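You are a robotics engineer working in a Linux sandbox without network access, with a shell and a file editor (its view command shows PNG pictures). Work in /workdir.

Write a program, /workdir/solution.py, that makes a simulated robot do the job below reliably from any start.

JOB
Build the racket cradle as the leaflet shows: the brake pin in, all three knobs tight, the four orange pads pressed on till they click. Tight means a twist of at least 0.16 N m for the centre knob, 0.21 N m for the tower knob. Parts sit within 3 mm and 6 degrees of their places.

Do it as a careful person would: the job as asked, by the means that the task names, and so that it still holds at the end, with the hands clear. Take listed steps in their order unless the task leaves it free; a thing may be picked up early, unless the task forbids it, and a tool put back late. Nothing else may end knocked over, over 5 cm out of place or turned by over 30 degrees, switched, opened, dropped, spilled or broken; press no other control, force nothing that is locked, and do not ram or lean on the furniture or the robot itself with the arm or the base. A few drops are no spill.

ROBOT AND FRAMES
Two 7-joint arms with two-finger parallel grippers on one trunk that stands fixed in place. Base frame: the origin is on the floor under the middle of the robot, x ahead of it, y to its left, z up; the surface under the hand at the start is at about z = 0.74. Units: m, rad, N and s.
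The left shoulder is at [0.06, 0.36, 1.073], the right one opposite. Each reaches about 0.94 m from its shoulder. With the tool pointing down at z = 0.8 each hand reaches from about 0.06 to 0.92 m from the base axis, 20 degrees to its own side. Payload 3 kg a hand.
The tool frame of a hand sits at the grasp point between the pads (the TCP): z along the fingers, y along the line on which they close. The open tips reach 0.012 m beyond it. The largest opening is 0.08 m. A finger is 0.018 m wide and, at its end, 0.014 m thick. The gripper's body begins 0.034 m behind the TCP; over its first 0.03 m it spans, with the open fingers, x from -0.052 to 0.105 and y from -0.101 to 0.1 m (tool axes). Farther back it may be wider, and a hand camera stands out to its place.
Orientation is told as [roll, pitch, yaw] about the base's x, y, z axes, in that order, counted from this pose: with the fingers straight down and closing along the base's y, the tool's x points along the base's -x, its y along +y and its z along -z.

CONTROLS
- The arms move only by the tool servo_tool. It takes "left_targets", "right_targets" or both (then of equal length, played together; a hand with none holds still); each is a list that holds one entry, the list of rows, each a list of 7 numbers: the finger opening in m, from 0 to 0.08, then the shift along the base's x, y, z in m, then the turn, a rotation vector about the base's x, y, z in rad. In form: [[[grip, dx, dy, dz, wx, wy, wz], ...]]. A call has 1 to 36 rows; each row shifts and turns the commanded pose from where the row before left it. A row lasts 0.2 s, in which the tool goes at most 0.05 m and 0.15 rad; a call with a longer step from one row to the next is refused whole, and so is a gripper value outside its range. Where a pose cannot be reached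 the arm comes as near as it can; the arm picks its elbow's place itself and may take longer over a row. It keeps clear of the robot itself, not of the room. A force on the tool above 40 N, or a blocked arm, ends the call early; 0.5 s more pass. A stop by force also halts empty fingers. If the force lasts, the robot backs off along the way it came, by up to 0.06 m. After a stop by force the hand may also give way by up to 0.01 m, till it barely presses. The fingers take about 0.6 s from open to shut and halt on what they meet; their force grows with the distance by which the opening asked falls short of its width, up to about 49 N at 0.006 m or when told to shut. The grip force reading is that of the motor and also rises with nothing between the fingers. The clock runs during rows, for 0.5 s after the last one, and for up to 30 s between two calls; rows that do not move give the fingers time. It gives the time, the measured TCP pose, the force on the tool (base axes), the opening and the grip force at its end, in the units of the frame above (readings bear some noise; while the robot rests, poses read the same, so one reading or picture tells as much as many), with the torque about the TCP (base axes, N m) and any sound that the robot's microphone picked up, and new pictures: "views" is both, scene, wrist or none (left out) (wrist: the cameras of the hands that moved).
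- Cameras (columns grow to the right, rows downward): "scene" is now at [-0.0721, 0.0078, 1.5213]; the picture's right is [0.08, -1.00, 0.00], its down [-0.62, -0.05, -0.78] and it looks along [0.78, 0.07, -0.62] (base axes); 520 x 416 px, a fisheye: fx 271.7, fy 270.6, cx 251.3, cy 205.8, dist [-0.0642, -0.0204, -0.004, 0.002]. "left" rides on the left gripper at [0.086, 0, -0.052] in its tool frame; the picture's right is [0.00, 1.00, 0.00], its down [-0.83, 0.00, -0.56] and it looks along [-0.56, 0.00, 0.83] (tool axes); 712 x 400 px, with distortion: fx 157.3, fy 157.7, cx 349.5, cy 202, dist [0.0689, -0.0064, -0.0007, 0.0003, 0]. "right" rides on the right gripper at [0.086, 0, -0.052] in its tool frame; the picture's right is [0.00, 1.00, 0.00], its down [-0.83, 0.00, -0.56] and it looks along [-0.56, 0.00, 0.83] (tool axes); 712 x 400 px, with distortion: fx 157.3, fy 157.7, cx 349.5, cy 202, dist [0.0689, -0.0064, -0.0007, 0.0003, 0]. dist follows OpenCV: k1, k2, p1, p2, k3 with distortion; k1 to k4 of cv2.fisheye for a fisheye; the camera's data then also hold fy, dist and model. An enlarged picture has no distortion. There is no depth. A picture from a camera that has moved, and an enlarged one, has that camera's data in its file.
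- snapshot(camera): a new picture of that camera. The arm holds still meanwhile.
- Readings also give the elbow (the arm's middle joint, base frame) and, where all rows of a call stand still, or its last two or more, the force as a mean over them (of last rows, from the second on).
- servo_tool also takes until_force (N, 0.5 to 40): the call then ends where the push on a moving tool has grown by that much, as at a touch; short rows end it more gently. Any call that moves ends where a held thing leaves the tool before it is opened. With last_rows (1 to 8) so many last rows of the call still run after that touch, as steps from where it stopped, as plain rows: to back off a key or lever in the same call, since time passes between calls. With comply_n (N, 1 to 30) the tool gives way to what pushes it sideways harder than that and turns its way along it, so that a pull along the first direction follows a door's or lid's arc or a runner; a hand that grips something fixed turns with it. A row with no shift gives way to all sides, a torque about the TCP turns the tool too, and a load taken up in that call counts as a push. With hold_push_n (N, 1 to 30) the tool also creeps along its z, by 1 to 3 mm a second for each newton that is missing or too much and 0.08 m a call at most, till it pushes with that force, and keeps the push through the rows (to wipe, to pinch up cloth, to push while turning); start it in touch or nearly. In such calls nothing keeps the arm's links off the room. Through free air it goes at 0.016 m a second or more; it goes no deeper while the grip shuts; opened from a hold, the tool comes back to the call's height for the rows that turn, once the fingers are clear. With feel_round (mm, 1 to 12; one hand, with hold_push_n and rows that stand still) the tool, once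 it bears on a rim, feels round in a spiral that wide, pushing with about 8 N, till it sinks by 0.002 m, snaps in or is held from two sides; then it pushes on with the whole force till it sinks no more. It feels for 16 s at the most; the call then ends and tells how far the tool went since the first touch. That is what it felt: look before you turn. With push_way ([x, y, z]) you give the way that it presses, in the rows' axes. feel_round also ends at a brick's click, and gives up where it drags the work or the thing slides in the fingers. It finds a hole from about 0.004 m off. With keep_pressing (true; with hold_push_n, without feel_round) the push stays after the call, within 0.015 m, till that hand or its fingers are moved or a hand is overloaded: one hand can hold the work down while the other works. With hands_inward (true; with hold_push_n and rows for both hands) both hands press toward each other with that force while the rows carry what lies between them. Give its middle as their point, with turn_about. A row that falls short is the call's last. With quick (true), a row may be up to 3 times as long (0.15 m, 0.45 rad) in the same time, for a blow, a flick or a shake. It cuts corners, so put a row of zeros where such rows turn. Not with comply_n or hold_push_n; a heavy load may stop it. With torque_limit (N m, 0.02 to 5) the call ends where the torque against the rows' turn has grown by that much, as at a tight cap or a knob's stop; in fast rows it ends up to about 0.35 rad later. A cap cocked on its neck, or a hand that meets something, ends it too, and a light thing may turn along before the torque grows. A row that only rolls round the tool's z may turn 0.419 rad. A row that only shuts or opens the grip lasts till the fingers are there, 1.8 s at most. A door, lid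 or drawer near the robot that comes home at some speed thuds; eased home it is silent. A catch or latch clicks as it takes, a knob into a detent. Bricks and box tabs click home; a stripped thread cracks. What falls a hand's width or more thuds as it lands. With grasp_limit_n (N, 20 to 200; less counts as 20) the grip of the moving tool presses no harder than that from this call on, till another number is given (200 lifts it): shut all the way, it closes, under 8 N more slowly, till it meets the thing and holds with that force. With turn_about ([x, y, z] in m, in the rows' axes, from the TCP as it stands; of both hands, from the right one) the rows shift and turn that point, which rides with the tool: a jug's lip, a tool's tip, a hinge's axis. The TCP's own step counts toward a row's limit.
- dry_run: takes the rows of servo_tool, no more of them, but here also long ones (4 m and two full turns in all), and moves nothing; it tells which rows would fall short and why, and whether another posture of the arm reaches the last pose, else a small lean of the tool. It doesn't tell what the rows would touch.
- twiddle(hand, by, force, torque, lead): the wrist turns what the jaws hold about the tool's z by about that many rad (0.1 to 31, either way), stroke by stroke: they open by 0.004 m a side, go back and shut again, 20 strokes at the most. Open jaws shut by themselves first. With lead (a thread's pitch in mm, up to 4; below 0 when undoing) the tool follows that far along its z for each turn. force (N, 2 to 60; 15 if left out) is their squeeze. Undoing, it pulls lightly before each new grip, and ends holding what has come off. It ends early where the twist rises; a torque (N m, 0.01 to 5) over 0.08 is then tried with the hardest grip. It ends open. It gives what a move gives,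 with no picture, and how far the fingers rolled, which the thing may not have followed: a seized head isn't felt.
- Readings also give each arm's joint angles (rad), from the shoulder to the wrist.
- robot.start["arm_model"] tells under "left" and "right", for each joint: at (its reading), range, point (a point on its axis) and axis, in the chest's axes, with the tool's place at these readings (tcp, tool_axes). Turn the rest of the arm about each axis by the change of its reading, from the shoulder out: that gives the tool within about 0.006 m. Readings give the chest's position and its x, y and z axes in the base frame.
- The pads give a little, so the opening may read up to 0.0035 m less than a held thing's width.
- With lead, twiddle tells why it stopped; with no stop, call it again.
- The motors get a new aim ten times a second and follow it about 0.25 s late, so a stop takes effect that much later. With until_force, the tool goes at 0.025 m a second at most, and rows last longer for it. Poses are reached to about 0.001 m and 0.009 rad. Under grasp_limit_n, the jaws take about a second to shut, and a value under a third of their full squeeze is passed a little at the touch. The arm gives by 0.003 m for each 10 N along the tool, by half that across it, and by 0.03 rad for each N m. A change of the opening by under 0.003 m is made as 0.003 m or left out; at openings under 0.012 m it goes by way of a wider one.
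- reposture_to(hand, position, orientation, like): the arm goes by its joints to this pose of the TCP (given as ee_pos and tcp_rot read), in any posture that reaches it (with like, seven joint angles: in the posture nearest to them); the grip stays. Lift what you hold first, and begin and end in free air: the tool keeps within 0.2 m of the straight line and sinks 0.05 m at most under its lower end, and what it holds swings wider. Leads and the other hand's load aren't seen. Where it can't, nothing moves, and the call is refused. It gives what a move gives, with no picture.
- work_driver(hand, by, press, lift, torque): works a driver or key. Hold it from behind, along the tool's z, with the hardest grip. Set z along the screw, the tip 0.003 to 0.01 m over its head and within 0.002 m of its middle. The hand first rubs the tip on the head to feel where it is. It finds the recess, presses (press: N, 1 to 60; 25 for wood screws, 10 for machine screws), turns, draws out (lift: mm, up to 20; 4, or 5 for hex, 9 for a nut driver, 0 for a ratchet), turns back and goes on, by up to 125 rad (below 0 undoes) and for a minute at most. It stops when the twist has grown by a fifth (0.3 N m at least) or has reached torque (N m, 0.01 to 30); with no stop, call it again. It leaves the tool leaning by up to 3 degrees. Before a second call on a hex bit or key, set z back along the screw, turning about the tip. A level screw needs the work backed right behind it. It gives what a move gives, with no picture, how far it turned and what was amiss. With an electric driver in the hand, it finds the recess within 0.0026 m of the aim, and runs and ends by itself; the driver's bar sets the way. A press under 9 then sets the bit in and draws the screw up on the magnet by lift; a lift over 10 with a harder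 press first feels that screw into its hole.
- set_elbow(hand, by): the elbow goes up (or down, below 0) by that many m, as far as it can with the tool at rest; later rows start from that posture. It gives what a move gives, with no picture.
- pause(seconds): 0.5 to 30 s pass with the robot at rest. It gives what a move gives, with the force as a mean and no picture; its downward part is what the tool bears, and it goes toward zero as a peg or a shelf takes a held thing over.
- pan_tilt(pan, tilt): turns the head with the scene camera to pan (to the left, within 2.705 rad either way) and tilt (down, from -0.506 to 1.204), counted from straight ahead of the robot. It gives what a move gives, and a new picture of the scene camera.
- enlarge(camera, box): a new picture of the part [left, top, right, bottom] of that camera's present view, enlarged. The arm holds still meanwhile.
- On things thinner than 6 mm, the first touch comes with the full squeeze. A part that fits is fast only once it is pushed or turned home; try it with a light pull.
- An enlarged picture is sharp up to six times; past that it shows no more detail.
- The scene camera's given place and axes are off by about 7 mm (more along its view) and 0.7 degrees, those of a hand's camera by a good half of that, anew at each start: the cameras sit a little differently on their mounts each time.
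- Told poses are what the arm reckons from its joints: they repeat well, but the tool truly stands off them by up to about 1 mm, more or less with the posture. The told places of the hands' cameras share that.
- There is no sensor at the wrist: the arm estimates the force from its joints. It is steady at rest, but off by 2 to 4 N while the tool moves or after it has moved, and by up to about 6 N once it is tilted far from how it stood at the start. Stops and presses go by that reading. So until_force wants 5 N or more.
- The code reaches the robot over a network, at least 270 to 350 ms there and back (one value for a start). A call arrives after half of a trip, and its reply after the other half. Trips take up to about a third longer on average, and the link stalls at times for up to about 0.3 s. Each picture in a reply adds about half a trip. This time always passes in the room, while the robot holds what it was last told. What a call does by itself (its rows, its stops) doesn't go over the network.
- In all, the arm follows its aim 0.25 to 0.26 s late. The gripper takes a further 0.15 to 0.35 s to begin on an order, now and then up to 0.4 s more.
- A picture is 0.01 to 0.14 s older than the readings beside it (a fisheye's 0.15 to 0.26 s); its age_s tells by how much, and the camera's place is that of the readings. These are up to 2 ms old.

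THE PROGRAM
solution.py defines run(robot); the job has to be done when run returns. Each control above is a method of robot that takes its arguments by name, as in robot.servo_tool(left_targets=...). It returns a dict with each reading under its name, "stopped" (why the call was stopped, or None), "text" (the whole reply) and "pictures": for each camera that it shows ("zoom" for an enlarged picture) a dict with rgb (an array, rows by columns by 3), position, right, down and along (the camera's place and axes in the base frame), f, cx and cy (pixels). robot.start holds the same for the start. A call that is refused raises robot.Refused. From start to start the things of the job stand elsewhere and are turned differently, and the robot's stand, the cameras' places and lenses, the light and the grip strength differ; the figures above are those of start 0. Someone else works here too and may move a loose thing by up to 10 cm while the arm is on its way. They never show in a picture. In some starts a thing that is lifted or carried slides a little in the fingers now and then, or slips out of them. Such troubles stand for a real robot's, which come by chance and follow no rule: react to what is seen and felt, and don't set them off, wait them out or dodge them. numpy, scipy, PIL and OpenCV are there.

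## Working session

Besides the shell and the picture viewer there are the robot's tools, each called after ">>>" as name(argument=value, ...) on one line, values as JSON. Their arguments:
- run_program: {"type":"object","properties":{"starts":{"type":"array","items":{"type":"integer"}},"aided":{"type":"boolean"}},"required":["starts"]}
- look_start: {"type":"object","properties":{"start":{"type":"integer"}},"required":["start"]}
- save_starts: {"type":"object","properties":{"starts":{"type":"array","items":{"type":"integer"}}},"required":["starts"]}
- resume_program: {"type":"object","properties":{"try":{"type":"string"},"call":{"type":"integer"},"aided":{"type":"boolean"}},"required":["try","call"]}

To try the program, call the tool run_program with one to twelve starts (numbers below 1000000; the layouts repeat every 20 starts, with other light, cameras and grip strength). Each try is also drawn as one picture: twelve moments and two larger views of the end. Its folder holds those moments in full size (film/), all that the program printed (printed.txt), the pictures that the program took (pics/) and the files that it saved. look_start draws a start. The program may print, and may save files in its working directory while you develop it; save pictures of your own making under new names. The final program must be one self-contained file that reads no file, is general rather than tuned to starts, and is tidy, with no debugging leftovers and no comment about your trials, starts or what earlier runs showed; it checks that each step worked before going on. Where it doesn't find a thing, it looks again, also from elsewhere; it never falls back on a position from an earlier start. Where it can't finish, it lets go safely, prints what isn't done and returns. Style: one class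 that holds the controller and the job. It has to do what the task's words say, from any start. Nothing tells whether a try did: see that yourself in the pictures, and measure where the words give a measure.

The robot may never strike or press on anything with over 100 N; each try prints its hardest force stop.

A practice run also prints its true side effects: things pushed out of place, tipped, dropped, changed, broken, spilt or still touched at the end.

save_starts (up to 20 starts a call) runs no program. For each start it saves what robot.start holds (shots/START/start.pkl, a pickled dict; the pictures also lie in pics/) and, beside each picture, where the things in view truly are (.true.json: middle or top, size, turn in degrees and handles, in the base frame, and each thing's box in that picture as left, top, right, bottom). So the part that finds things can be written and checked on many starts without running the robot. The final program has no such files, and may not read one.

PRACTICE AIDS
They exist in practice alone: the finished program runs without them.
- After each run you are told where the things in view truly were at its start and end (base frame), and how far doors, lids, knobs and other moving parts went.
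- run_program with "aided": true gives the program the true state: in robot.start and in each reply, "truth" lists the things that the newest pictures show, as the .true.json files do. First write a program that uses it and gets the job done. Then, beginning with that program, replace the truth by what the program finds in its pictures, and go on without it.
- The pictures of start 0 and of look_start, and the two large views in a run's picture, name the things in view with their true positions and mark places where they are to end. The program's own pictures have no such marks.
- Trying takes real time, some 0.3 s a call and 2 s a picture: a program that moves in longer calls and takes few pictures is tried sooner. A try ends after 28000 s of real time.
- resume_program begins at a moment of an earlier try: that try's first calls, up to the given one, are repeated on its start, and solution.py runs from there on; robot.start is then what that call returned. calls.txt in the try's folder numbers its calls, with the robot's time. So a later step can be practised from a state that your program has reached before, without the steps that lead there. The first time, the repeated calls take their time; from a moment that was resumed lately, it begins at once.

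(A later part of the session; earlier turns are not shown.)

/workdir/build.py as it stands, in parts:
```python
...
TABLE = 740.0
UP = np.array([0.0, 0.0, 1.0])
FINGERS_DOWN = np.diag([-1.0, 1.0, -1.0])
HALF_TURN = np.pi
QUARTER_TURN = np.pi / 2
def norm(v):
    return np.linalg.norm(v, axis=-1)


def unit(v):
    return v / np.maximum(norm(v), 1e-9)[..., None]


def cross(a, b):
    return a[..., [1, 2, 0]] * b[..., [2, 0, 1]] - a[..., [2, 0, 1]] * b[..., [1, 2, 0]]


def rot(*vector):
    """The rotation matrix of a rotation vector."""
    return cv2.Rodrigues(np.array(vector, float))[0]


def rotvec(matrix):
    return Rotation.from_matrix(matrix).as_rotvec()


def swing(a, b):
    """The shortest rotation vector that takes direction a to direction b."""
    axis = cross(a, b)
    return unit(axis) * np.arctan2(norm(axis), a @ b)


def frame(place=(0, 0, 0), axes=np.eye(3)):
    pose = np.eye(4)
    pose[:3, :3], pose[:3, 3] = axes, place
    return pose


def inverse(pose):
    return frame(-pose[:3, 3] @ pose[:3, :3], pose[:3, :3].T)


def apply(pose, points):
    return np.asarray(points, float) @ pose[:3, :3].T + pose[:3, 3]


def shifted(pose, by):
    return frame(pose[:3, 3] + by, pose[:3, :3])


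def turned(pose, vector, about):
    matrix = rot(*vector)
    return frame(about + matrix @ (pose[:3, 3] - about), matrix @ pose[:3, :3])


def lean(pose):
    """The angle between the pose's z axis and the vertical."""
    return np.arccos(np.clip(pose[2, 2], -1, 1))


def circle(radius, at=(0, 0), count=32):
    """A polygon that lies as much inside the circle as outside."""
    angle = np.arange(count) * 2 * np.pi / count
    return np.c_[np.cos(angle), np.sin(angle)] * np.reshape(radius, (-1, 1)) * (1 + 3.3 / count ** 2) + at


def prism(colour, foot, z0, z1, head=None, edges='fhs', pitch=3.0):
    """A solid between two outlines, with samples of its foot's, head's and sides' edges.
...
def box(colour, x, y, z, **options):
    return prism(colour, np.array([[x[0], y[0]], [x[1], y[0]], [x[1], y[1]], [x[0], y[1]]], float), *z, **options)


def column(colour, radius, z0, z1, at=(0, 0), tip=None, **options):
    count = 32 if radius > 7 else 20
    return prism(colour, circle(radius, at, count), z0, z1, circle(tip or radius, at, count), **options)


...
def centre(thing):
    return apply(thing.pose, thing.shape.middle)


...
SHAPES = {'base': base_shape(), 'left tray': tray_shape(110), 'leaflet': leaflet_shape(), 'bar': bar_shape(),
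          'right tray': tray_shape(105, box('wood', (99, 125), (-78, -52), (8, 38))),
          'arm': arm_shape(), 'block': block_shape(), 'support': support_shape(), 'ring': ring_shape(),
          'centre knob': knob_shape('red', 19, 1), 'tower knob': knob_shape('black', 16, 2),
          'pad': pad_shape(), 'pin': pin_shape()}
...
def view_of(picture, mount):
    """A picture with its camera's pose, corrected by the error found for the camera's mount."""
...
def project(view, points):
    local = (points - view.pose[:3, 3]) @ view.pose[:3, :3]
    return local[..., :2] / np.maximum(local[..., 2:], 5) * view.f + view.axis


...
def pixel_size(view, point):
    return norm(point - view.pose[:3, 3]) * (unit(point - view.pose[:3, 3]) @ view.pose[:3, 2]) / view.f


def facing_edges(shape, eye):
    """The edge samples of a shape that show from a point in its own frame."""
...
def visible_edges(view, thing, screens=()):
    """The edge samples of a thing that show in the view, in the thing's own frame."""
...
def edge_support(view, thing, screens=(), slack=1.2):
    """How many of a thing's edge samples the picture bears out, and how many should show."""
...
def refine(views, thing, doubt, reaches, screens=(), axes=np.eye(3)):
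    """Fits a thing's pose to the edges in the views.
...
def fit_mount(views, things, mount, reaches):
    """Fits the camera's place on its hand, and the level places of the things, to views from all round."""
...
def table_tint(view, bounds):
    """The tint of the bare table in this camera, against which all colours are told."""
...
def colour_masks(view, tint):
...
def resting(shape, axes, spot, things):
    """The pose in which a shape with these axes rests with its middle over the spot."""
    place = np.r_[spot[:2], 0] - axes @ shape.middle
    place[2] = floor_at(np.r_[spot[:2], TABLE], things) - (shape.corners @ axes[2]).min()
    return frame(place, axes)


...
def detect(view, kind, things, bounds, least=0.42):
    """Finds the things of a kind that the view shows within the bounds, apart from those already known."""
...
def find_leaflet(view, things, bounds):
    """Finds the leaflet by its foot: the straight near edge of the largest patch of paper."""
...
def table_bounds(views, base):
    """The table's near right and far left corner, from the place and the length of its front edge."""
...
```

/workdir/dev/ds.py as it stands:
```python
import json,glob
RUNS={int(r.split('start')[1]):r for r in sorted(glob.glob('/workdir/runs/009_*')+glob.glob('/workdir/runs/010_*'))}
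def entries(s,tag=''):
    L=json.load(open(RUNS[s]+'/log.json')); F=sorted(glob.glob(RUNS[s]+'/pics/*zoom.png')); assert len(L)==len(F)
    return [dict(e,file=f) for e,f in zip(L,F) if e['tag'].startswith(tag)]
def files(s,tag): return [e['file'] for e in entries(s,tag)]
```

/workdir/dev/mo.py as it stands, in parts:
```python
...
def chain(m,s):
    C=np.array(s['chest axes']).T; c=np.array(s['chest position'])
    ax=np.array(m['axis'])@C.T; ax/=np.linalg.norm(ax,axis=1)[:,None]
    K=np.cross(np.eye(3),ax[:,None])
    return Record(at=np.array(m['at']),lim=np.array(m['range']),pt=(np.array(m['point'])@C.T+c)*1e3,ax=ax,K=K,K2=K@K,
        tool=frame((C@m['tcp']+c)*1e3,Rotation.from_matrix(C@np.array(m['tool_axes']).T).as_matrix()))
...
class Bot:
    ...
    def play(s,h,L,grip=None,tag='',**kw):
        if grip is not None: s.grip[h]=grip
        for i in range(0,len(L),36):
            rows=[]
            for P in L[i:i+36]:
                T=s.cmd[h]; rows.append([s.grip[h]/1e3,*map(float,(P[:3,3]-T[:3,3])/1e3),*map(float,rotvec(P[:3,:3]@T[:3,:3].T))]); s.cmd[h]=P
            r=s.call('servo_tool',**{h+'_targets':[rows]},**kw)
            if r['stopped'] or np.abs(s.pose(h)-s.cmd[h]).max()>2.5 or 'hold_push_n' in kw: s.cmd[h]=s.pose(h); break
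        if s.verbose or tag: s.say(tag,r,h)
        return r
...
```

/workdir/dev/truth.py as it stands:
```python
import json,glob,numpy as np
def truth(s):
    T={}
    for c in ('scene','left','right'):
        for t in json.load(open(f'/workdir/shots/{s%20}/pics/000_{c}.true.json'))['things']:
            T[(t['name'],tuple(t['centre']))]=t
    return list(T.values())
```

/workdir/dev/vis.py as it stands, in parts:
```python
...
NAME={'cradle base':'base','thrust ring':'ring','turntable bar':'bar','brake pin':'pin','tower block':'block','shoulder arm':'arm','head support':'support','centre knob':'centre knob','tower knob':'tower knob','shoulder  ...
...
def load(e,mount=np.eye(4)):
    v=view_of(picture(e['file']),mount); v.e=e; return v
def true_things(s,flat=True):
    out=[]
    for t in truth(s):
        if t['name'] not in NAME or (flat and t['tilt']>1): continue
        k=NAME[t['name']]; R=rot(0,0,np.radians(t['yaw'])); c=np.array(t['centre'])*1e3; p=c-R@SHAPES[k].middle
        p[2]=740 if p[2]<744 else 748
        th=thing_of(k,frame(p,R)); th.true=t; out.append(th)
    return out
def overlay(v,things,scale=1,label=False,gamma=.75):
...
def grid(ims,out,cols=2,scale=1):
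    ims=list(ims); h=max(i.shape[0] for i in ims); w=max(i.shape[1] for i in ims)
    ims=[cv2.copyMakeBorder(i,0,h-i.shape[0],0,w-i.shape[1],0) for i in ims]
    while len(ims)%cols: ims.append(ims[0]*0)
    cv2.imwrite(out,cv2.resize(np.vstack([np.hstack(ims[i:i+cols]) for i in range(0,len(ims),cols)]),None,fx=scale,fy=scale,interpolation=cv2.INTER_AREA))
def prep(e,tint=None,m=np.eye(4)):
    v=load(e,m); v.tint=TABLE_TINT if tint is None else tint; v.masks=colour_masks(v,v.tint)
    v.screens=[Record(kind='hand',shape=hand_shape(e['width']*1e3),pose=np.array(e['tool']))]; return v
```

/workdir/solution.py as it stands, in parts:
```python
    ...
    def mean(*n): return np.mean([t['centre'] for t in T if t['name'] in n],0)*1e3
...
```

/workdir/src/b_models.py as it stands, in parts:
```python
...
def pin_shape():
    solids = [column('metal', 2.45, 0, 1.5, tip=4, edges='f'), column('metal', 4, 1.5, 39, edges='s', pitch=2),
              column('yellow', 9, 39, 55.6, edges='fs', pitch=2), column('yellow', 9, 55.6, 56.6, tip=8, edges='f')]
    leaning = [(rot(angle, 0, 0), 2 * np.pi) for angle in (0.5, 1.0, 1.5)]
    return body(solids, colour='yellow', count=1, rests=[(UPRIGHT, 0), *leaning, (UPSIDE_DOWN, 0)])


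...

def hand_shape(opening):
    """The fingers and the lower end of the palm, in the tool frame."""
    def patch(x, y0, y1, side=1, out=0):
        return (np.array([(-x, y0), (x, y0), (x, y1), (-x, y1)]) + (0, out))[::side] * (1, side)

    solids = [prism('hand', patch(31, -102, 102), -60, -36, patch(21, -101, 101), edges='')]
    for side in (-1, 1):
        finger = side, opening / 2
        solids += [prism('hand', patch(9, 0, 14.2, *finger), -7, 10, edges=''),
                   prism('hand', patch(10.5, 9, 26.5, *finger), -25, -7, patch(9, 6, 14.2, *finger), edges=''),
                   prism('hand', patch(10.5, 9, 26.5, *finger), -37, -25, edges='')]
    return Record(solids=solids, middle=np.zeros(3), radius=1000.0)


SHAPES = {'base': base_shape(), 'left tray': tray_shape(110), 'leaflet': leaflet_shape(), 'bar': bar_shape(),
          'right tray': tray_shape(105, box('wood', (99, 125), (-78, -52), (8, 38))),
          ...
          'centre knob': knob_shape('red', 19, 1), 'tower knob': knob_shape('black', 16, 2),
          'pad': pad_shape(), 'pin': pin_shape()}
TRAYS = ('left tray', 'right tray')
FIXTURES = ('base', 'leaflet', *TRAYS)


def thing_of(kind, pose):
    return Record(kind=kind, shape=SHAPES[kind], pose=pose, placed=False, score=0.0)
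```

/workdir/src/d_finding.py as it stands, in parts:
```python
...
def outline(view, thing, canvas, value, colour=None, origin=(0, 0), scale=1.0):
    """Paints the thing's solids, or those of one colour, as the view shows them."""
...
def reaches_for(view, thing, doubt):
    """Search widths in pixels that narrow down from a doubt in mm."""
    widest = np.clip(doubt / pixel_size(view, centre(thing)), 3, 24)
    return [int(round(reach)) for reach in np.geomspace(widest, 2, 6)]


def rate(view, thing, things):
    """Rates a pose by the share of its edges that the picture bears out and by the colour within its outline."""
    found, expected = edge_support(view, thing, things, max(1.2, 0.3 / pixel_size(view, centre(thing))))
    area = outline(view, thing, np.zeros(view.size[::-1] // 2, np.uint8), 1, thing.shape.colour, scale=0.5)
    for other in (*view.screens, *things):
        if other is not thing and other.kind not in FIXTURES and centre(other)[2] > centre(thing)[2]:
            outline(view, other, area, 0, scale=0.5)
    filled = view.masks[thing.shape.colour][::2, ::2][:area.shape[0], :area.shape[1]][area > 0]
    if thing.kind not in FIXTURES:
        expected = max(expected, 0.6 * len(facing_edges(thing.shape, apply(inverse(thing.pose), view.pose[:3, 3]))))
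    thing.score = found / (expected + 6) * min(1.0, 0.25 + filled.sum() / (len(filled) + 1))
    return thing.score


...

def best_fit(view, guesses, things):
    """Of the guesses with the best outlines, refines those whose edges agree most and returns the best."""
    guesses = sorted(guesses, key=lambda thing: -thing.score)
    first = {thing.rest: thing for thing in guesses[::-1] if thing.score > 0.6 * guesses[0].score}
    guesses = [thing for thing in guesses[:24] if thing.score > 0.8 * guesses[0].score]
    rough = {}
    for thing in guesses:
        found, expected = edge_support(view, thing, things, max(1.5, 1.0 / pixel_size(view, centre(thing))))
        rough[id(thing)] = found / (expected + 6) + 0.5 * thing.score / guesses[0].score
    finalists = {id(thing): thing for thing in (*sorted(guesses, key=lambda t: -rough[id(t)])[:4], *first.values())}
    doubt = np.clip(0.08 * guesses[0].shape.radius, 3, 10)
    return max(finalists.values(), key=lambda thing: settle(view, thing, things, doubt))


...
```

View /tmp/a.png

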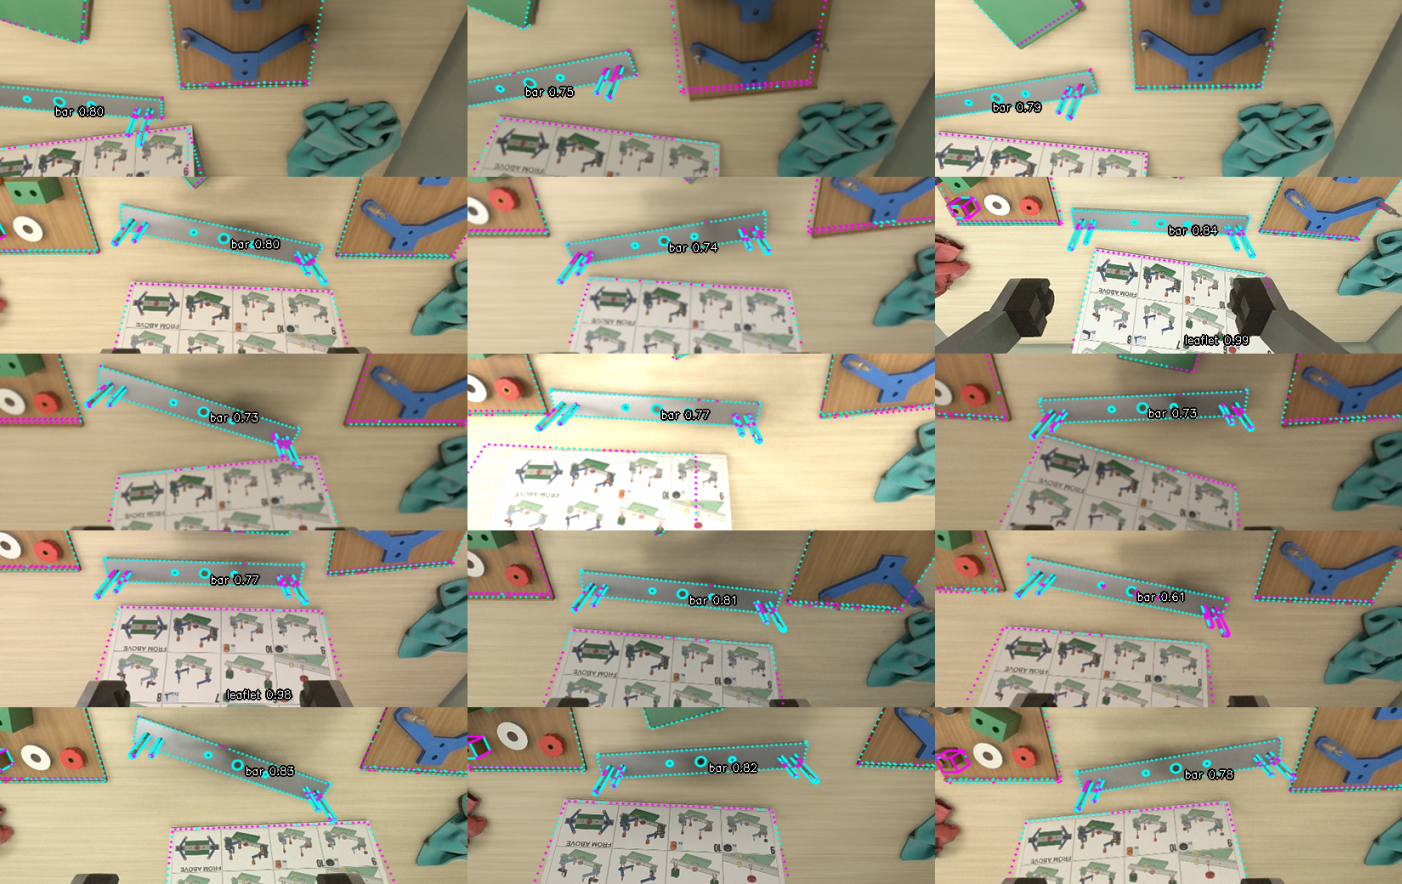

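```bash
cd /workdir/dev; cp /tmp/a.png /tmp/leaf.png; cat > t9.py <<'E'
from vis import *
import pickle
FX=pickle.load(open('fixtures.pkl','rb')); M=pickle.load(open('mounts.pkl','rb'))
ims=[]; tag=sys.argv[1]; k=NAME[tag]; n=int(sys.argv[2])
for s in sorted(RUNS):
    E=entries(s,tag)
    if len(E)<=n: continue
    e=E[n]; hand=e['hand']; B,T,tint=FX[s]; T=[thing_of(*t) for t in T]; t0=time.time()
    v=prep(e,tint[hand=='left'],M[s,hand][0] if (s,hand) in M else np.eye(4))
    c=apply(np.array(e['tool']),[60,0,110])
    P=detect(v,k,T,c[:2]+np.array([[-1],[1]])*(SHAPES[k].radius+25),.2)
    tr=[t for t in truth(s) if t['name']==tag]
    print(s,[('%.2f'%t.score,'%.0f'%np.degrees(lean(t.pose)),min([(np.array(q['centre'])*1e3-centre(t)).round(1).tolist() for q in tr],key=norm)) for t in P],[q['tilt'] for q in tr if norm(np.array(q['centre'])*1e3-c)<20],'%.1fs'%(time.time()-t0))
    u=project(v,c).astype(int).clip((170,130),(712-170,398-130))
    ims.append(overlay(v,P,1,True)[u[1]-130:u[1]+130,u[0]-170:u[0]+170])
grid(ims,'/tmp/b.png',5,.9)
E
python3 t9.py 'brake pin' 0
```

```text
0 [('0.65', '86', [5.4, -5.2, 0.6])] [91] 0.3s
1 [('0.62', '89', [-0.1, -0.3, -1.3])] [91] 0.3s
2 [('0.76', '0', [0.8, -0.8, -1.2])] [0] 0.5s
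3 [('0.62', '90', [0.2, 0.2, -0.6])] [91] 0.3s
4 [('0.69', '37', [3.0, -2.8, -0.3])] [39] 0.5s
5 [('0.58', '86', [0.6, -0.1, 0.3])] [91] 0.3s
6 [('0.54', '86', [1.4, 0.6, 0.8])] [91] 0.3s
7 [('0.51', '86', [0.2, 0.5, 1.1])] [91] 0.3s
8 [('0.39', '86', [0.6, -0.7, 1.2])] [91] 0.4s
9 [('0.76', '0', [0.5, -1.0, -0.5])] [0] 0.3s
10 [('0.43', '79', [0.5, -0.6, -8.8])] [82] 0.3s
11 [('0.57', '87', [1.0, -0.8, -4.4])] [91] 0.3s
13 [('0.65', '86', [-0.3, 1.3, 0.8])] [91] 0.3s
15 [('0.59', '86', [1.1, -0.3, 0.8])] [91] 0.2s
17 [('0.72', '91', [0.9, -0.8, -1.8])] [91] 0.3s
```

View /tmp/b.png

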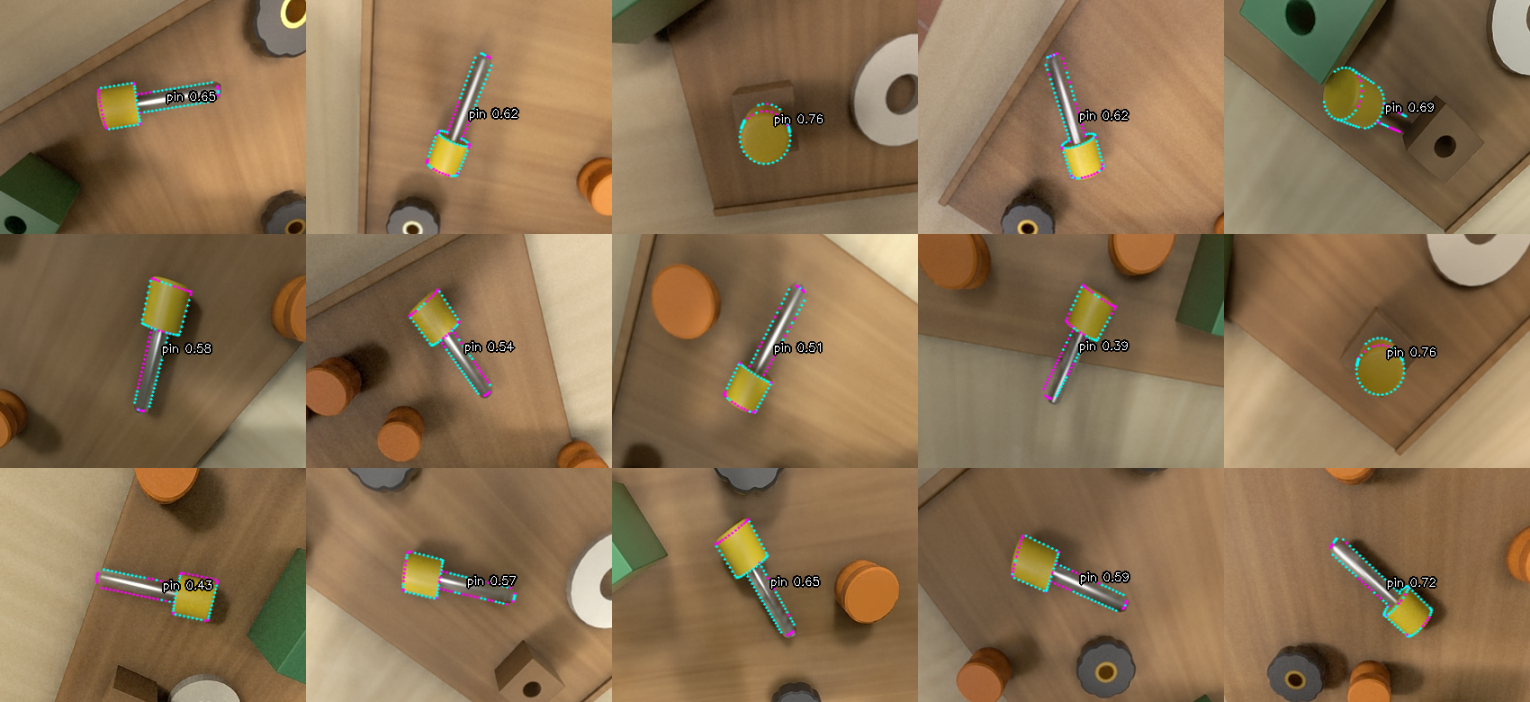

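```bash
cd /workdir; python3 - <<'E'
p='/workdir/src/b_models.py'; s=open(p).read()
s=s.replace("""column('yellow', 9, 39, 55.6, edges='fs', pitch=2), column('yellow', 9, 55.6, 56.6, tip=8, edges='f')]""","""column('yellow', 9, 39, 57, pitch=2)]""").replace("(0.5, 1.0, 1.5)","(0.5, 1.0, QUARTER_TURN)")
a=s.index('def hand_shape'); b=s.index("SHAPES = ")
s=s[:a]+'''def hand_shape(opening):
    """The fingers and the lower end of the palm, in the tool frame."""
    def patch(x, y0, y1, side=1, out=0):
        return (np.array([(-x, y0), (x, y0), (x, y1), (-x, y1)]) + (0, out))[::side] * (1, side)

    solids = [prism('hand', patch(31, -102, 102), -60, -36, patch(21, -101, 101), edges='')]
    for side in (-1, 1):
        finger = side, opening / 2
        solids += [prism('hand', patch(9, 0, 14.2, *finger), -7, 10, edges=''),
                   prism('hand', patch(10.5, 9, 26.5, *finger), -25, -7, patch(9, 6, 14.2, *finger), edges=''),
                   prism('hand', patch(10.5, 9, 26.5, *finger), -37, -25, edges='')]
    return Record(solids=solids, middle=np.zeros(3), radius=1000.0)


'''+s[b:]
s=s.replace("placed=False, score=0.0)","carrier=None, score=0.0)")
s=s.replace("FIXTURES = ('base', 'leaflet', *TRAYS)","FIXTURES = ('base', 'leaflet', *TRAYS)\nPARTS = ('bar', 'arm', 'block', 'centre knob', 'pad', 'tower knob', 'support', 'ring', 'pin')")
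s=s.replace("'pin': pin_shape()}\nTRAYS","'pin': pin_shape()}\nTRAYS").replace("TRAYS = ('left tray', 'right tray')\n\n\n","TRAYS = ('left tray', 'right tray')\n")
s+='''def copied(thing, **changes):
    return Record(**{**vars(thing), **changes})


'''
open(p,'w').write(s)

p='/workdir/src/d_finding.py'; s=open(p).read()
a=s.index('def rate('); b=s.index('def best_fit')
s=s[:a]+'''def agreement(view, thing, things):
    """The share of a thing's edges that the picture bears out; a part that hardly shows gets little."""
    found, expected = edge_support(view, thing, things, max(1.2, 0.3 / pixel_size(view, centre(thing))))
    if thing.kind not in FIXTURES and not thing.carrier:
        expected = max(expected, 0.6 * len(facing_edges(thing.shape, apply(inverse(thing.pose), view.pose[:3, 3]))))
    return found / (expected + 6)


def colour_share(view, thing, things):
    area = outline(view, thing, np.zeros(view.size[::-1] // 2, np.uint8), 1, thing.shape.colour, scale=0.5)
    for other in (*view.screens, *things):
        if other is not thing and other.kind not in FIXTURES and centre(other)[2] > centre(thing)[2]:
            outline(view, other, area, 0, scale=0.5)
    filled = view.masks[thing.shape.colour][::2, ::2][:area.shape[0], :area.shape[1]][area > 0]
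    return filled.sum() / (len(filled) + 1)


def rate(views, thing, things):
    """Rates a pose by its edges and by the colour within its outline."""
    thing.score = np.mean([agreement(view, thing, things) * min(1.0, 0.25 + colour_share(view, thing, things))
                           for view in views])
    return thing.score


def shown_share(view, thing, things):
    facing = facing_edges(thing.shape, apply(inverse(thing.pose), view.pose[:3, 3]))
    return len(visible_edges(view, thing, things)) / (len(facing) + 1)


def settle(views, thing, things, doubt=3.0):
    """Fits a thing as it rests and, if it is loose, as leaning too; keeps the clearly better fit."""
    reaches = reaches_for(views[0], thing, doubt)
    height = 0.4 if len(views) == 1 else 4
    refine(views, thing, [2 * doubt, 2 * doubt, height, 0.003, 0.003, 0.3], reaches, things)
    if rate(views, thing, things) > 0.2 and thing.kind not in FIXTURES:
        free, others = copied(thing), [other for other in things if other is not thing]
        refine(views, free, [5, 5, 4, 0.25, 0.25, 0.3], reaches, others)
        sunk = TABLE - apply(free.pose, free.shape.corners)[:, 2].min()
        if rate(views, free, others) > thing.score + 0.04 and sunk < 3:
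            thing.pose, thing.score = free.pose, free.score
    return thing.score


def hole_contrast(view, thing, z):
    """How much darker the middle of a round part's end face at height z is than the face around it."""
    outward = thing.pose[:3, 2] * np.sign(z - thing.shape.middle[2])
    if unit(view.pose[:3, 3] - apply(thing.pose, (0, 0, z))) @ outward < 0.12:
        return None
    spots = [project(view, apply(thing.pose, np.c_[circle(radius, count=12), np.full(12, z)])) for radius in (1.8, 7)]
    inner, outer = (cv2.remap(view.tones[..., 0], spot[None].astype(np.float32), None, cv2.INTER_LINEAR,
                              borderMode=cv2.BORDER_REPLICATE) for spot in spots)
    return 1 - np.median(inner) / np.median(outer)


def find_hole_end(views, pad):
    """Turns a pad's pose end for end if the views show its hole at the top, or none at the bottom."""
    doubts = [side * (contrast - 0.08) for view in views for side, z in ((-1, 0), (1, 2 * pad.shape.middle[2]))
              if (contrast := hole_contrast(view, pad, z)) is not None]
    if sum(doubts) > 0:
        pad.pose = pad.pose @ turned(np.eye(4), (HALF_TURN, 0, 0), pad.shape.middle)


'''+s[b:]
s=s.replace("settle(view, thing, things, doubt))","settle([view], thing, things, doubt))")
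open(p,'w').write(s)
E
cat > src/e_reach.py <<'E'
# ----------------------------------------------------------------------------- reach and clearance

CELL = 2.0
MAP_CORNER = np.array([-300.0, -900.0])
MAP_SIZE = (800, 950)
BLOCKED = 3000.0


def arm_chain(model, start):
    chest = frame(np.array(start['chest position']) * 1000, np.array(start['chest axes']).T)
    axes = unit(np.array(model['axis']) @ chest[:3, :3].T)
    skew = np.cross(np.eye(3), axes[:, None])
    tool = frame(np.array(model['tcp']) * 1000, Rotation.from_matrix(np.array(model['tool_axes']).T).as_matrix())
    return Record(zero=np.array(model['at']), limits=np.array(model['range']), axes=axes, skew=skew,
                  square=skew @ skew, points=apply(chest, np.array(model['point']) * 1000), tool=chest @ tool)


def forward(chain, joints):
    """The tool's pose, and a point on each joint's axis with its direction."""
    angles = (joints - chain.zero)[:, None, None]
    turns = np.eye(3) + np.sin(angles) * chain.skew + (1 - np.cos(angles)) * chain.square
    matrix, shift, points, axes = np.eye(3), np.zeros(3), np.zeros((7, 3)), np.zeros((7, 3))
    for i in range(7):
        points[i], axes[i] = matrix @ chain.points[i] + shift, matrix @ chain.axes[i]
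        matrix = matrix @ turns[i]
        shift = points[i] - matrix @ chain.points[i]
    return frame(shift, matrix) @ chain.tool, points, axes


def follow(chain, joints, poses, spare=0.05):
    """The postures in which the arm goes through the poses with the least joint motion, or None if it can't."""
    postures = []
    for pose in poses:
        for _ in range(9):
            tool, points, axes = forward(chain, joints)
            turn = pose[:3, :3] @ tool[:3, :3].T
            miss = np.r_[(pose[:3, 3] - tool[:3, 3]) / 1000, (turn - turn.T)[[2, 0, 1], [1, 2, 0]] / 2]
            if np.abs(miss).max() < 1e-3:
                break
            slopes = np.hstack([cross(axes, tool[:3, 3] - points) / 1000, axes])
            step = slopes @ np.linalg.solve(slopes.T @ slopes + 1e-4 * np.eye(6), miss)
            joints = joints + step / max(1, np.abs(step).max() / 0.4)
        else:
            return None
        if joints[3] < 0.55 + spare or (np.abs(joints - chain.limits.mean(1)) > np.ptp(chain.limits, axis=1) / 2 - spare).any():
            return None
        postures.append(Record(joints=joints, elbow=points[3], wrist=points[5], flange=points[6]))
    return postures


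def poses_between(start, end, long_way=False, step=48.0, turn=0.145):
    """Even steps from one pose to another; the long way rolls the other way round the tool's axis."""
    tilt = swing(start[:3, 2], end[:3, 2])
    rest = start[:3, :3].T @ rot(*-tilt) @ end[:3, :3]
    roll = np.arctan2(rest[1, 0], rest[0, 0])
    roll -= long_way * np.sign(roll) * 2 * np.pi
    shift = end[:3, 3] - start[:3, 3]
    count = max(1, int(np.ceil(max(norm(shift) / step, np.hypot(roll, norm(tilt)) / turn))))
    return [frame(start[:3, 3] + share * shift, rot(*share * tilt) @ start[:3, :3] @ rot(0, 0, share * roll))
            for share in np.arange(1, count + 1) / count]


def tool_axes(yaw, tilt=0.0):
    """The tool turned about the vertical; a positive tilt lowers its camera and lifts its fingers."""
    return rot(0, 0, yaw) @ rot(0, -tilt, 0) @ FINGERS_DOWN


def slant(tools):
    return np.arccos(np.clip(-tools[..., 2, 2], -1, 1))


def stretch(chain, tools):
    """The distance from the shoulder to the wrist."""
    to_flange = tools[..., :3, 3] - 207 * tools[..., :3, 2] - chain.points[1]
    along = (to_flange * tools[..., :3, 2]).sum(-1)
    return np.hypot(along, np.sqrt(np.maximum(norm(to_flange) ** 2 - along ** 2, 0)) - 88)


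def box_points(x, y, z, pitch=7.0):
    """Points all over the faces of a box."""
    low, high = np.transpose([x, y, z])
    ticks = [np.linspace(a, b, int(np.ceil((b - a) / pitch)) + 1) for a, b in zip(low, high)]
    points = np.stack(np.meshgrid(*ticks), -1).reshape(-1, 3)
    return points[((points == low) | (points == high)).any(1)]


PALM = np.vstack([box_points((-21, 21), (-102, 102), (-43, -36)), box_points((-31, 31), (-102, 102), (-100, -58), 11),
                  box_points((-54, -34), (-19, 19), (-84, -45), 10), box_points((30, 90), (-10, 10), (-80, -60), 10),
                  box_points((76, 108), (-14, 14), (-76, -45), 9), box_points((-45, 45), (-45, 45), (-170, -105), 22)])
FINGER = np.vstack([box_points((-9, 9), (0, 14.2), (-7, 9), 5), box_points((-4, 4), (0, 14.2), (9, 12), 5),
                    box_points((-10, 10), (6, 20.5), (-17, -16), 5), box_points((-10.5, 10.5), (9, 26.5), (-26, -25), 6)])
BALL = 62 * np.vstack([np.c_[circle(np.cos(dip), count=12), np.full(12, -np.sin(dip))] for dip in (0, 0.6, 1.2)])


def hand_points(*openings):
    return np.vstack([PALM] + [(FINGER + (0, opening / 2, 0)) * (1, side, 1) for opening in openings for side in (-1, 1)])


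def link_points(posture):
    middles = [posture.flange] + [posture.wrist + share * (posture.elbow - posture.wrist) for share in (0, 0.25, 0.5, 1)]
    return (np.array(middles)[:, None] + BALL).reshape(-1, 3)


def height_map(things):
    """The height of the highest surface over each cell of the table."""
    ground = np.full(MAP_SIZE, TABLE, np.float32)
    for thing in things:
        for solid in thing.shape.solids:
            corners = apply(thing.pose, solid.corners)
            cells = np.clip((corners[:, :2] - MAP_CORNER) / CELL, 0, np.array(MAP_SIZE) - 2)
            low, high = cells.min(0).astype(int), cells.max(0).astype(int) + 2
            mask = cv2.fillConvexPoly(np.zeros(high - low, np.uint8),
                                      cv2.convexHull(((cells - low)[:, ::-1] * 8).astype(np.int32)), 1, cv2.LINE_8, 3)
            spots = (np.argwhere(mask) + low) * CELL + MAP_CORNER - thing.pose[:2, 3]
            normals = solid.normals @ thing.pose[:3, :3].T
            roof = normals[:, 2] > 0.2
            tops = thing.pose[2, 3] + ((solid.offsets[roof] - spots @ normals[roof, :2].T) / normals[roof, 2]).min(1)
            window = ground[low[0]:high[0], low[1]:high[1]]
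            window[mask > 0] = np.maximum(window[mask > 0], np.minimum(tops, corners[:, 2].max()))
    return ground


def widened(ground, margin):
    size = 2 * round(margin / CELL) + 1
    return cv2.dilate(ground, np.ones((size, size), np.uint8))


def overlap(ground, points):
    """How far the points would have to rise to be clear of everything under them."""
    cells = np.clip(np.rint((points[:, :2] - MAP_CORNER) / CELL).astype(int), 0, np.array(MAP_SIZE) - 1)
    return float((ground[cells[:, 0], cells[:, 1]] - points[:, 2]).max())


# ---------------------------------------------------------------------------------- grips and seats

X, Y, Z = np.eye(3)

# Where a part can be held, best first: the point, the line on which the fingers close (None: any diameter), the width.
HOLDS = {'ring': [((0, 0, 4.5), None, 46)],
         'bar': [((0, 0, 6), Y, 45), ((-25, 0, 6), Y, 45), ((25, 0, 6), Y, 45)],
         'pin': [((0, 0, 48), None, 18), ((0, 0, 52), None, 18)],
         'centre knob': [((0, 0, 12), None, 38)],
         'tower knob': [((0, 0, 12), None, 32)],
         'block': [((0, 0, z), axis, width) for z in (47, 25, 3) for axis, width in ((Y, 32), (X, 46))]
         + [((0, 0, 25), Z, 50)],
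         'arm': [((-10, 0, 5), X, 48), ((3, 0, 5), Y, 40)],
         'support': [((-10, 0, 6), Y, 26), ((0, 0, 6), Y, 26), ((-50, 0, 42), Y, 17), ((-20.5, 0, 6), X, 69),
                     ((-11, 0, 6), Z, 12)],
         'pad': [((0, 0, 16), None, 24), ((0, 0, 20), None, 24)]}
ROD_HOLDS = [((side * 149.5, 0, 45), X, 29) for side in (-1, 1)]

# How far above its seat a part meets its rod, how far it stops short when let go, and how far it may slide down by itself.
FITS = {'ring': (39, 0, 3), 'bar': (30, 0, 1), 'pin': (39, 0, 15), 'centre knob': (18, 5, 3), 'block': (89, 0, 14),
        'arm': (39, 0, 4), 'support': (29, 0, 6), 'tower knob': (17, 5, 3), 'pad': (15.5, 3, 3)}


def is_round(kind):
    return HOLDS[kind][0][1] is None


def likenesses(kind):
    """The turns that leave a part looking the same."""
    count = 24 if is_round(kind) else 2 if kind in ('bar', 'block') else 1
    turns = [frame(axes=rot(0, 0, 2 * np.pi * i / count)) for i in range(count)]
    if kind in ('ring', 'block'):
        turns += [turned(turn, (HALF_TURN, 0, 0), SHAPES[kind].middle) for turn in turns]
    return np.array(turns)


def grips_of(part, holds, ground):
    """The tool poses in which the hand has room to take the part from above, each with a cost."""
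    own = height_map([part])
    maps = [(extra, gap, np.maximum(widened(ground, margin), widened(own, 2)), widened(ground, margin))
            for extra, gap, margin in ((0, 7, 5), (0.6, 5, 2))]
    grips = []
    for rank, (point, axis, width) in enumerate(holds):
        if axis is not None:
            lines = [part.pose[:3, :3] @ axis]
        elif 0.25 < lean(part.pose) < HALF_TURN - 0.25:
            lines = [unit(cross(part.pose[:3, 2], UP))]
        else:
            lines = [part.pose[:3, :3] @ rot(0, 0, np.pi * i / 12) @ X for i in range(12)]
        hands = {gap: (hand_points(min(80, width + 2 * gap)), hand_points(width)[len(PALM):]) for _, gap, *_ in maps}
        for line in [side * line for line in lines if abs(line[2]) < 0.3 for side in (-1, 1)]:
            down = unit(line * line[2] - UP)
            square = np.arctan2(cross(down, -part.pose[:3, 2]) @ line, -down @ part.pose[:3, 2])
            for tilt in (square if abs(square) < 0.8 else 0, *np.outer((-1, 1), (0.2, 0.4, 0.55, 0.7, 0.82)).ravel()):
                along = rot(*tilt * line) @ down
                tool = frame(apply(part.pose, point), np.column_stack([cross(line, along), line, along]))
                for extra, gap, with_part, without in maps:
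                    opened, shut = hands[gap]
                    rise = max(0, 1.2 + max(overlap(with_part, apply(tool, opened)), overlap(without, apply(tool, shut))))
                    if rise < 9.6:
                        grips.append(Record(tool=shifted(tool, rise * UP), width=width, point=np.array(point, float),
                                            opening=min(80, width + 2 * gap),
                                            cost=0.25 * rank + extra + 0.04 * rise + 1.5 * abs(tilt)))
                        break
    return grips


E
sed -i 's/rate(view,/rate([view],/' dev/t*.py; cd dev; python3 - <<'E'
from vis import *
import pickle
S=pickle.load(open('/workdir/shots/0/start.pkl','rb')); print(S.keys(), {k:v for k,v in S['pictures']['left'].items() if k!='rgb'})
ch=arm_chain(S['arm_model']['left'],S); print(ch.limits.T, ch.points.round(), ch.tool.round(2), len(PALM), len(FINGER))
FX=pickle.load(open('fixtures.pkl','rb'))
T=[thing_of(*t) for t in FX[0][1]]+true_things(0)
t0=time.time(); g=height_map(T); print(time.time()-t0)
for p in T[5:]:
    if p.kind=='base': continue
    t0=time.time(); G=grips_of(p,HOLDS[p.kind],height_map([t for t in T[:5]+[q for q in T[5:] if q is not p] if t.kind!=p.kind or p.kind!='bar'])); print(p.kind,len(G),min([round(x.cost,2) for x in G]+[99]),'%.2f'%(time.time()-t0),end='; ')
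for x in range(780,880,10):
    P=frame((x,360,753),tool_axes(0)); r=follow(ch,ch.zero,poses_between(ch.tool,P)); print(x,stretch(ch,P).round(),r and r[-1].joints[3].round(2),end='; ')
E
```

```text
dict_keys(['stopped', 'text', 'clock', 'left_ee_pos', 'left_tcp_rot', 'left_force', 'left_torque', 'left_gripper_width', 'left_grip_force', 'left_joint angles', 'left_elbow', 'right_ee_pos', 'right_tcp_rot', 'right_force', 'right_torque', 'right_gripper_width', 'right_grip_force', 'right_joint angles', 'right_elbow', 'chest position', 'chest axes', 'head pan, tilt', 'pictures', 'arm_model']) {'position': array([0.4102, 0.3497, 1.0971]), 'right': array([ 1.6e-03,  1.0e+00, -5.0e-04]), 'down': array([ 0.826 , -0.001 ,  0.5637]), 'along': array([ 0.5637, -0.0013, -0.826 ]), 'f': 157.3, 'cx': 349.5, 'cy': 202.0, 'fy': 157.7, 'dist': array([ 0.0689, -0.0064, -0.0007,  0.0003,  0.    ]), 'model': 'radial', 'age_s': 0.114}
[[-2.86234 -1.72788 -2.86234  0.10472 -2.86234 -0.57596 -3.64774]
 [ 2.86234  1.72788  2.86234  3.03687  2.86234  3.12414  2.07694]] [[  60.  360. 1073.]
 [  60.  360. 1073.]
 [ -35.  362. 1374.]
 [  43.  360. 1399.]
 [ 408.  352. 1252.]
 [ 408.  352. 1252.]
 [ 496.  350. 1145.]] [[-1.0000e+00  0.0000e+00  0.0000e+00  4.9570e+02]
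 [ 0.0000e+00  1.0000e+00  0.0000e+00  3.5010e+02]
 [-0.0000e+00  0.0000e+00 -1.0000e+00  1.0454e+03]
 [ 0.0000e+00  0.0000e+00  0.0000e+00  1.0000e+00]] 1198 186
0.009308338165283203
ring 44 0.36 0.07; bar 35 0.29 0.03; block 70 0.0 0.04; arm 14 0.61 0.03; support 31 0.34 0.03; block 75 0.0 0.04; arm 22 0.35 0.02; support 22 0.5 0.03; centre knob 193 0.07 0.06; tower knob 163 0.06 0.06; pad 425 0.0 0.09; tower knob 207 0.05 0.05; pad 279 0.0 0.10; 780 642.0 1.41; 790 652.0 1.35; 800 662.0 1.28; 810 672.0 1.2; 820 681.0 1.12; 830 691.0 1.03; 840 701.0 0.93; 850 711.0 0.78; 860 721.0 None; 870 731.0 None; 
```

```bash
cd /workdir; grep -n "twiddle\|^1[0-9] " runs/007_start0/printed.txt | cut -c1-260 | tail -8
cat > src/f_job.py <<'E'
# ---------------------------------------------------------------------------------- the controller

HOME = {'left': (330, 430, 1120), 'right': (330, -520, 1120)}
SURE = 0.4
LONGEST_STRETCH = 714.0
TIGHT = 0.4


class CradleBuilder:
    """Holds what is known of the table, moves the arms and builds the cradle.

    A step that goes wrong raises RuntimeError; it is then tried afresh from a new look.
    """

    def __init__(self, robot):
        self.robot = robot
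        self.readings = dict(robot.start)
        self.things = []
        self.bounds = np.array([(150, -900), (FAR, 900)])
        self.left, self.right = self.hands = [self.new_hand(name) for name in HOME]
        self.busy = None
        self.base = None

    def new_hand(self, name):
        start = self.robot.start
        hand = Record(name=name, chain=arm_chain(start['arm_model'][name], start), opening=80.0, held=None, grasp=None,
                      mount=np.eye(4), tint=TABLE_TINT, home=frame(HOME[name], FINGERS_DOWN))
        picture = start['pictures'][name]
        hand.camera = inverse(self.tool(hand)) @ view_of(picture, np.eye(4)).told
        hand.lens = Record(f=picture['f'], axis=np.array([picture['cx'], picture['cy']]), bend=picture['dist'][:2],
                           size=np.array(picture['rgb'].shape[1::-1]))
        hand.home_joints = follow(hand.chain, self.joints(hand), poses_between(self.tool(hand), hand.home), -1)[-1].joints
        return hand

    # Readings and plain moves

    def call(self, control, **arguments):
        reply = getattr(self.robot, control)(**arguments)
        self.readings.update(reply)
        return reply

    def tool(self, hand):
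        axes = Rotation.from_euler('xyz', self.readings[f'{hand.name}_tcp_rot']).as_matrix() @ FINGERS_DOWN
        return frame(np.array(self.readings[f'{hand.name}_ee_pos']) * 1000, axes)

    def joints(self, hand):
        return np.array(self.readings[f'{hand.name}_joint angles'])

    def width(self, hand):
        return self.readings[f'{hand.name}_gripper_width'] * 1000

    def play(self, hand, poses, **options):
        """Moves the tool through the poses, one to a row, and returns the last reply."""
        poses = [self.tool(hand), *poses]
        rows = [np.r_[hand.opening / 1000, (b - a)[:3, 3] / 1000, rotvec(b[:3, :3] @ a[:3, :3].T)].tolist()
                for a, b in zip(poses, poses[1:])]
        for first in range(0, len(rows), 36):
            reply = self.call('servo_tool', **{f'{hand.name}_targets': [rows[first:first + 36]]}, **options)
            if hand.held and self.width(hand) < hand.held_width - 6:
                self.lose(hand)
            if reply['stopped']:
                break
        return reply

    def move(self, hand, goal, step=20.0, long_way=False):
        """Moves through free air."""
        if np.abs(goal - self.tool(hand))[:3].max() > 0.01:
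            stop = self.play(hand, poses_between(self.tool(hand), goal, long_way, step))['stopped']
            if stop or norm((goal - self.tool(hand))[:3, 3]) > 15:
                raise RuntimeError(f'the {hand.name} arm stopped: {stop or "it fell short"}')

    def feel_down(self, hand, goal, force=7.0, step=4.0):
        """Moves toward the goal until something is met, and tells how far above it the tool stopped."""
        self.play(hand, poses_between(self.tool(hand), goal, step=step), until_force=force)
        return self.tool(hand)[2, 3] - goal[2, 3]

    def lift(self, hand, by):
        self.move(hand, shifted(self.tool(hand), by * UP), step=12)

    def jaws(self, hand, opening):
        hand.opening = float(opening)
        self.play(hand, [self.tool(hand)])

    def lose(self, hand):
        """Notes that the part has left the fingers; it has to be looked for below them."""
        part, hand.held = hand.held, None
        self.lost_at = self.tool(hand)[:3, 3]
        raise RuntimeError(f'the {part.kind} slipped out of the fingers')

    # Ways through the room

    def ground(self, hand, margin, heights=None):
        """The heights that a hand has to stay above, with the wall and the other hand's home as high obstacles."""
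        ground = widened(height_map(self.things) if heights is None else heights, margin)
        ground[:, int((self.bounds[1, 1] - 20 - MAP_CORNER[1]) / CELL):] = BLOCKED
        other = self.right if hand is self.left else self.left
        x, y = ((other.home[:2, 3] - MAP_CORNER) / CELL).astype(int)
        ground[:x + 40, y - 60:y + 60] = BLOCKED
        return ground

    def posture_for(self, hand, tool, ground):
        """A posture in which the hand reaches the pose with its arm clear, or None."""
        for long_way in (False, True):
            postures = follow(hand.chain, hand.home_joints, poses_between(hand.home, tool, long_way, 150, 0.5), 0.13)
            if postures and overlap(ground, link_points(postures[-1])) < 0:
                return postures[-1]
        return None

    def outline_points(self, hand):
        points = hand_points(self.width(hand), hand.opening if not hand.held else self.width(hand))
        return np.vstack([points, apply(hand.grasp, hand.held.shape.skin)]) if hand.held else points

    def routes(self, hand, goal, ground):
        """Ways to the goal, lowest first: up, then across and round in some order, then down."""
        start, points = self.tool(hand), self.outline_points(hand)
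        level = max(start[2, 3], goal[2, 3])
        a, b = (shifted(pose, (level - pose[2, 3]) * UP) for pose in (start, goal))
        middle = (a[:3, 3] + b[:3, 3] + 2 * np.r_[hand.chain.points[1, :2] + (450, 0), level]) / 4
        plans = [[b], [frame(b[:3, 3], a[:3, :3]), b], [frame(a[:3, 3], b[:3, :3]), b],
                 [frame(middle, a[:3, :3]), frame(middle, FINGERS_DOWN), frame(middle, b[:3, :3]), b]]
        found = []
        for (index, stops), long_way in itertools.product(enumerate(plans), (False, True)):
            legs = [(q, long_way and abs(np.trace(p[:3, :3].T @ q[:3, :3]) - 3) > 0.01 and index < 3)
                    for p, q in zip([a, *stops], stops)]
            poses = [a] + [pose for p, (q, way) in zip([a, *stops], legs) for pose in poses_between(p, q, way, 12, 0.1)]
            rise = max(0, 8 + max(overlap(ground, apply(pose, points)) for pose in poses))
            if level + rise < 1180:
                legs = [(shifted(stop, rise * UP), way) for stop, way in [(a, False), *legs]] + [(goal, False)]
                found.append((rise + 25 * index + 60 * long_way, legs))
        return [legs for _, legs in sorted(found, key=lambda option: option[0])]

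    def travel(self, hand, goal):
        """Takes the hand, and what it holds, over everything on the table to the goal."""
        if self.busy not in (None, hand):
            self.park(self.busy)
        self.busy = hand
        ground = self.ground(hand, 10)
        routes = self.routes(hand, goal, ground)
        for legs in routes:
            starts = [self.tool(hand)] + [stop for stop, _ in legs]
            poses = [pose for p, (q, way) in zip(starts, legs) for pose in poses_between(p, q, way, 60, 0.25)]
            postures = follow(hand.chain, self.joints(hand), poses, 0.02)
            if postures and max(overlap(ground, link_points(posture)) for posture in postures) < 15:
                for index, (stop, way) in enumerate(legs):
                    if norm((stop - self.tool(hand))[:3].T).max() > (1.5 if index == 0 else 0) or stop is not legs[0][0]:
                        self.move(hand, stop, 25 if stop is goal or hand.held else 48, way)
                return
        self.swing_to(hand, goal, ground)

    def swing_to(self, hand, goal, ground):
        """Changes the arm's posture high above the table, for a goal that no straight way leads to."""
        above = shifted(goal, max(0, 1080 - goal[2, 3]) * UP)
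        posture = self.posture_for(hand, above, ground)
        if not posture:
            raise RuntimeError(f'the {hand.name} arm finds no way')
        self.lift(hand, max(0, 1080 - self.tool(hand)[2, 3]))
        try:
            self.call('reposture_to', hand=hand.name, position=(above[:3, 3] / 1000).tolist(), like=posture.joints.tolist(),
                      orientation=Rotation.from_matrix(above[:3, :3] @ FINGERS_DOWN).as_euler('xyz').tolist())
        except self.robot.Refused as refusal:
            raise RuntimeError(f'the {hand.name} arm finds no way: {refusal}') from None
        self.move(hand, goal)

    def park(self, hand):
        self.busy = hand
        self.travel(hand, hand.home)
        self.busy = None

    # Looking

    def picture(self, hand, point=None, radius=None):
        """An enlarged picture of the ball around a point, or of all that the hand's camera sees."""
        lens, tool = hand.lens, self.tool(hand)
        middle, half = lens.size / 2, lens.size / 2
        if point is not None:
            local = apply(inverse(tool @ hand.camera @ hand.mount), point + radius * np.r_[np.eye(3)[:2], -np.eye(3)[:2],
                                                                                           [0.5 * UP, -0.5 * UP]])
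            flat = np.clip(local[:, :2] / np.maximum(local[:, 2:], 5), -2, 2)
            square = np.minimum(norm(flat) ** 2, 5)[:, None]
            pixels = flat * (1 + lens.bend[0] * square + lens.bend[1] * square ** 2) * lens.f + lens.axis
            pixels = np.clip(pixels, 0, lens.size)
            half = half * np.clip((np.ptp(pixels, axis=0) / lens.size).max(), 1 / 6, 1)
            middle = np.clip((pixels.min(0) + pixels.max(0)) / 2, half, lens.size - half)
        corners = [round(float(edge)) for edge in (*(middle - half), *(middle + half))]
        view = view_of(self.call('enlarge', camera=hand.name, box=corners)['pictures']['zoom'], hand.mount)
        view.masks = colour_masks(view, hand.tint)
        view.screens = [Record(kind='hand', shape=hand_shape(self.width(hand)), pose=tool)]
        if hand.held:
            hand.held.pose = tool @ hand.grasp
            view.screens.append(hand.held)
        return view

    def look(self, hand, point, offset, radius):
        """Takes a picture of the ball around a point, with the camera as near to the offset from it as the arm allows."""
        ground, points, now = self.ground(hand, 10), self.outline_points(hand), self.tool(hand)
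        inward = unit((hand.chain.points[1] + (400, 0, 0) - point) * (1, 1, 0))
        yaws = np.r_[np.arctan2(-now[1, 0], -now[0, 0]), np.arange(-12, 12) * np.pi / 12]
        options = []
        for yaw, tilt, back in itertools.product(yaws, (0, 0.3, -0.3), (0, 50, 110, 180, 260)):
            axes, eye = tool_axes(yaw, tilt), point + offset + back * inward
            tool = frame(eye - axes @ hand.camera[:3, 3], axes)
            across, down, along = (point - eye) @ axes @ hand.camera[:3, :3]
            high = np.arctan2(down, along) - np.arctan2(radius, norm(point - eye)) * 0.75
            if abs(across) < along and down < 0.15 * along and stretch(hand.chain, tool) < LONGEST_STRETCH:
                turn = np.arccos(np.clip((np.trace(now[:3, :3].T @ axes) - 1) / 2, -1, 1))
                options.append((0.3 * turn + 0.1 * abs(yaw) + 2 * abs(tilt) + back / 50 + 8 * max(0, -0.9 - high), tool))
        best = (np.inf, None)
        for cost, tool in sorted(options, key=lambda option: option[0])[:150]:
            rise = max(0, 12 + overlap(ground, apply(tool, points))) if cost < best[0] else BLOCKED
            if rise < 250 and cost + rise / 60 < best[0] and self.posture_for(hand, shifted(tool, rise * UP), ground):
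                best = (cost + rise / 60, shifted(tool, rise * UP))
        if best[1] is None:
            raise RuntimeError(f'the {hand.name} hand finds no place to look from')
        self.travel(hand, best[1])
        return self.picture(hand, point, radius)

    def hand_near(self, point):
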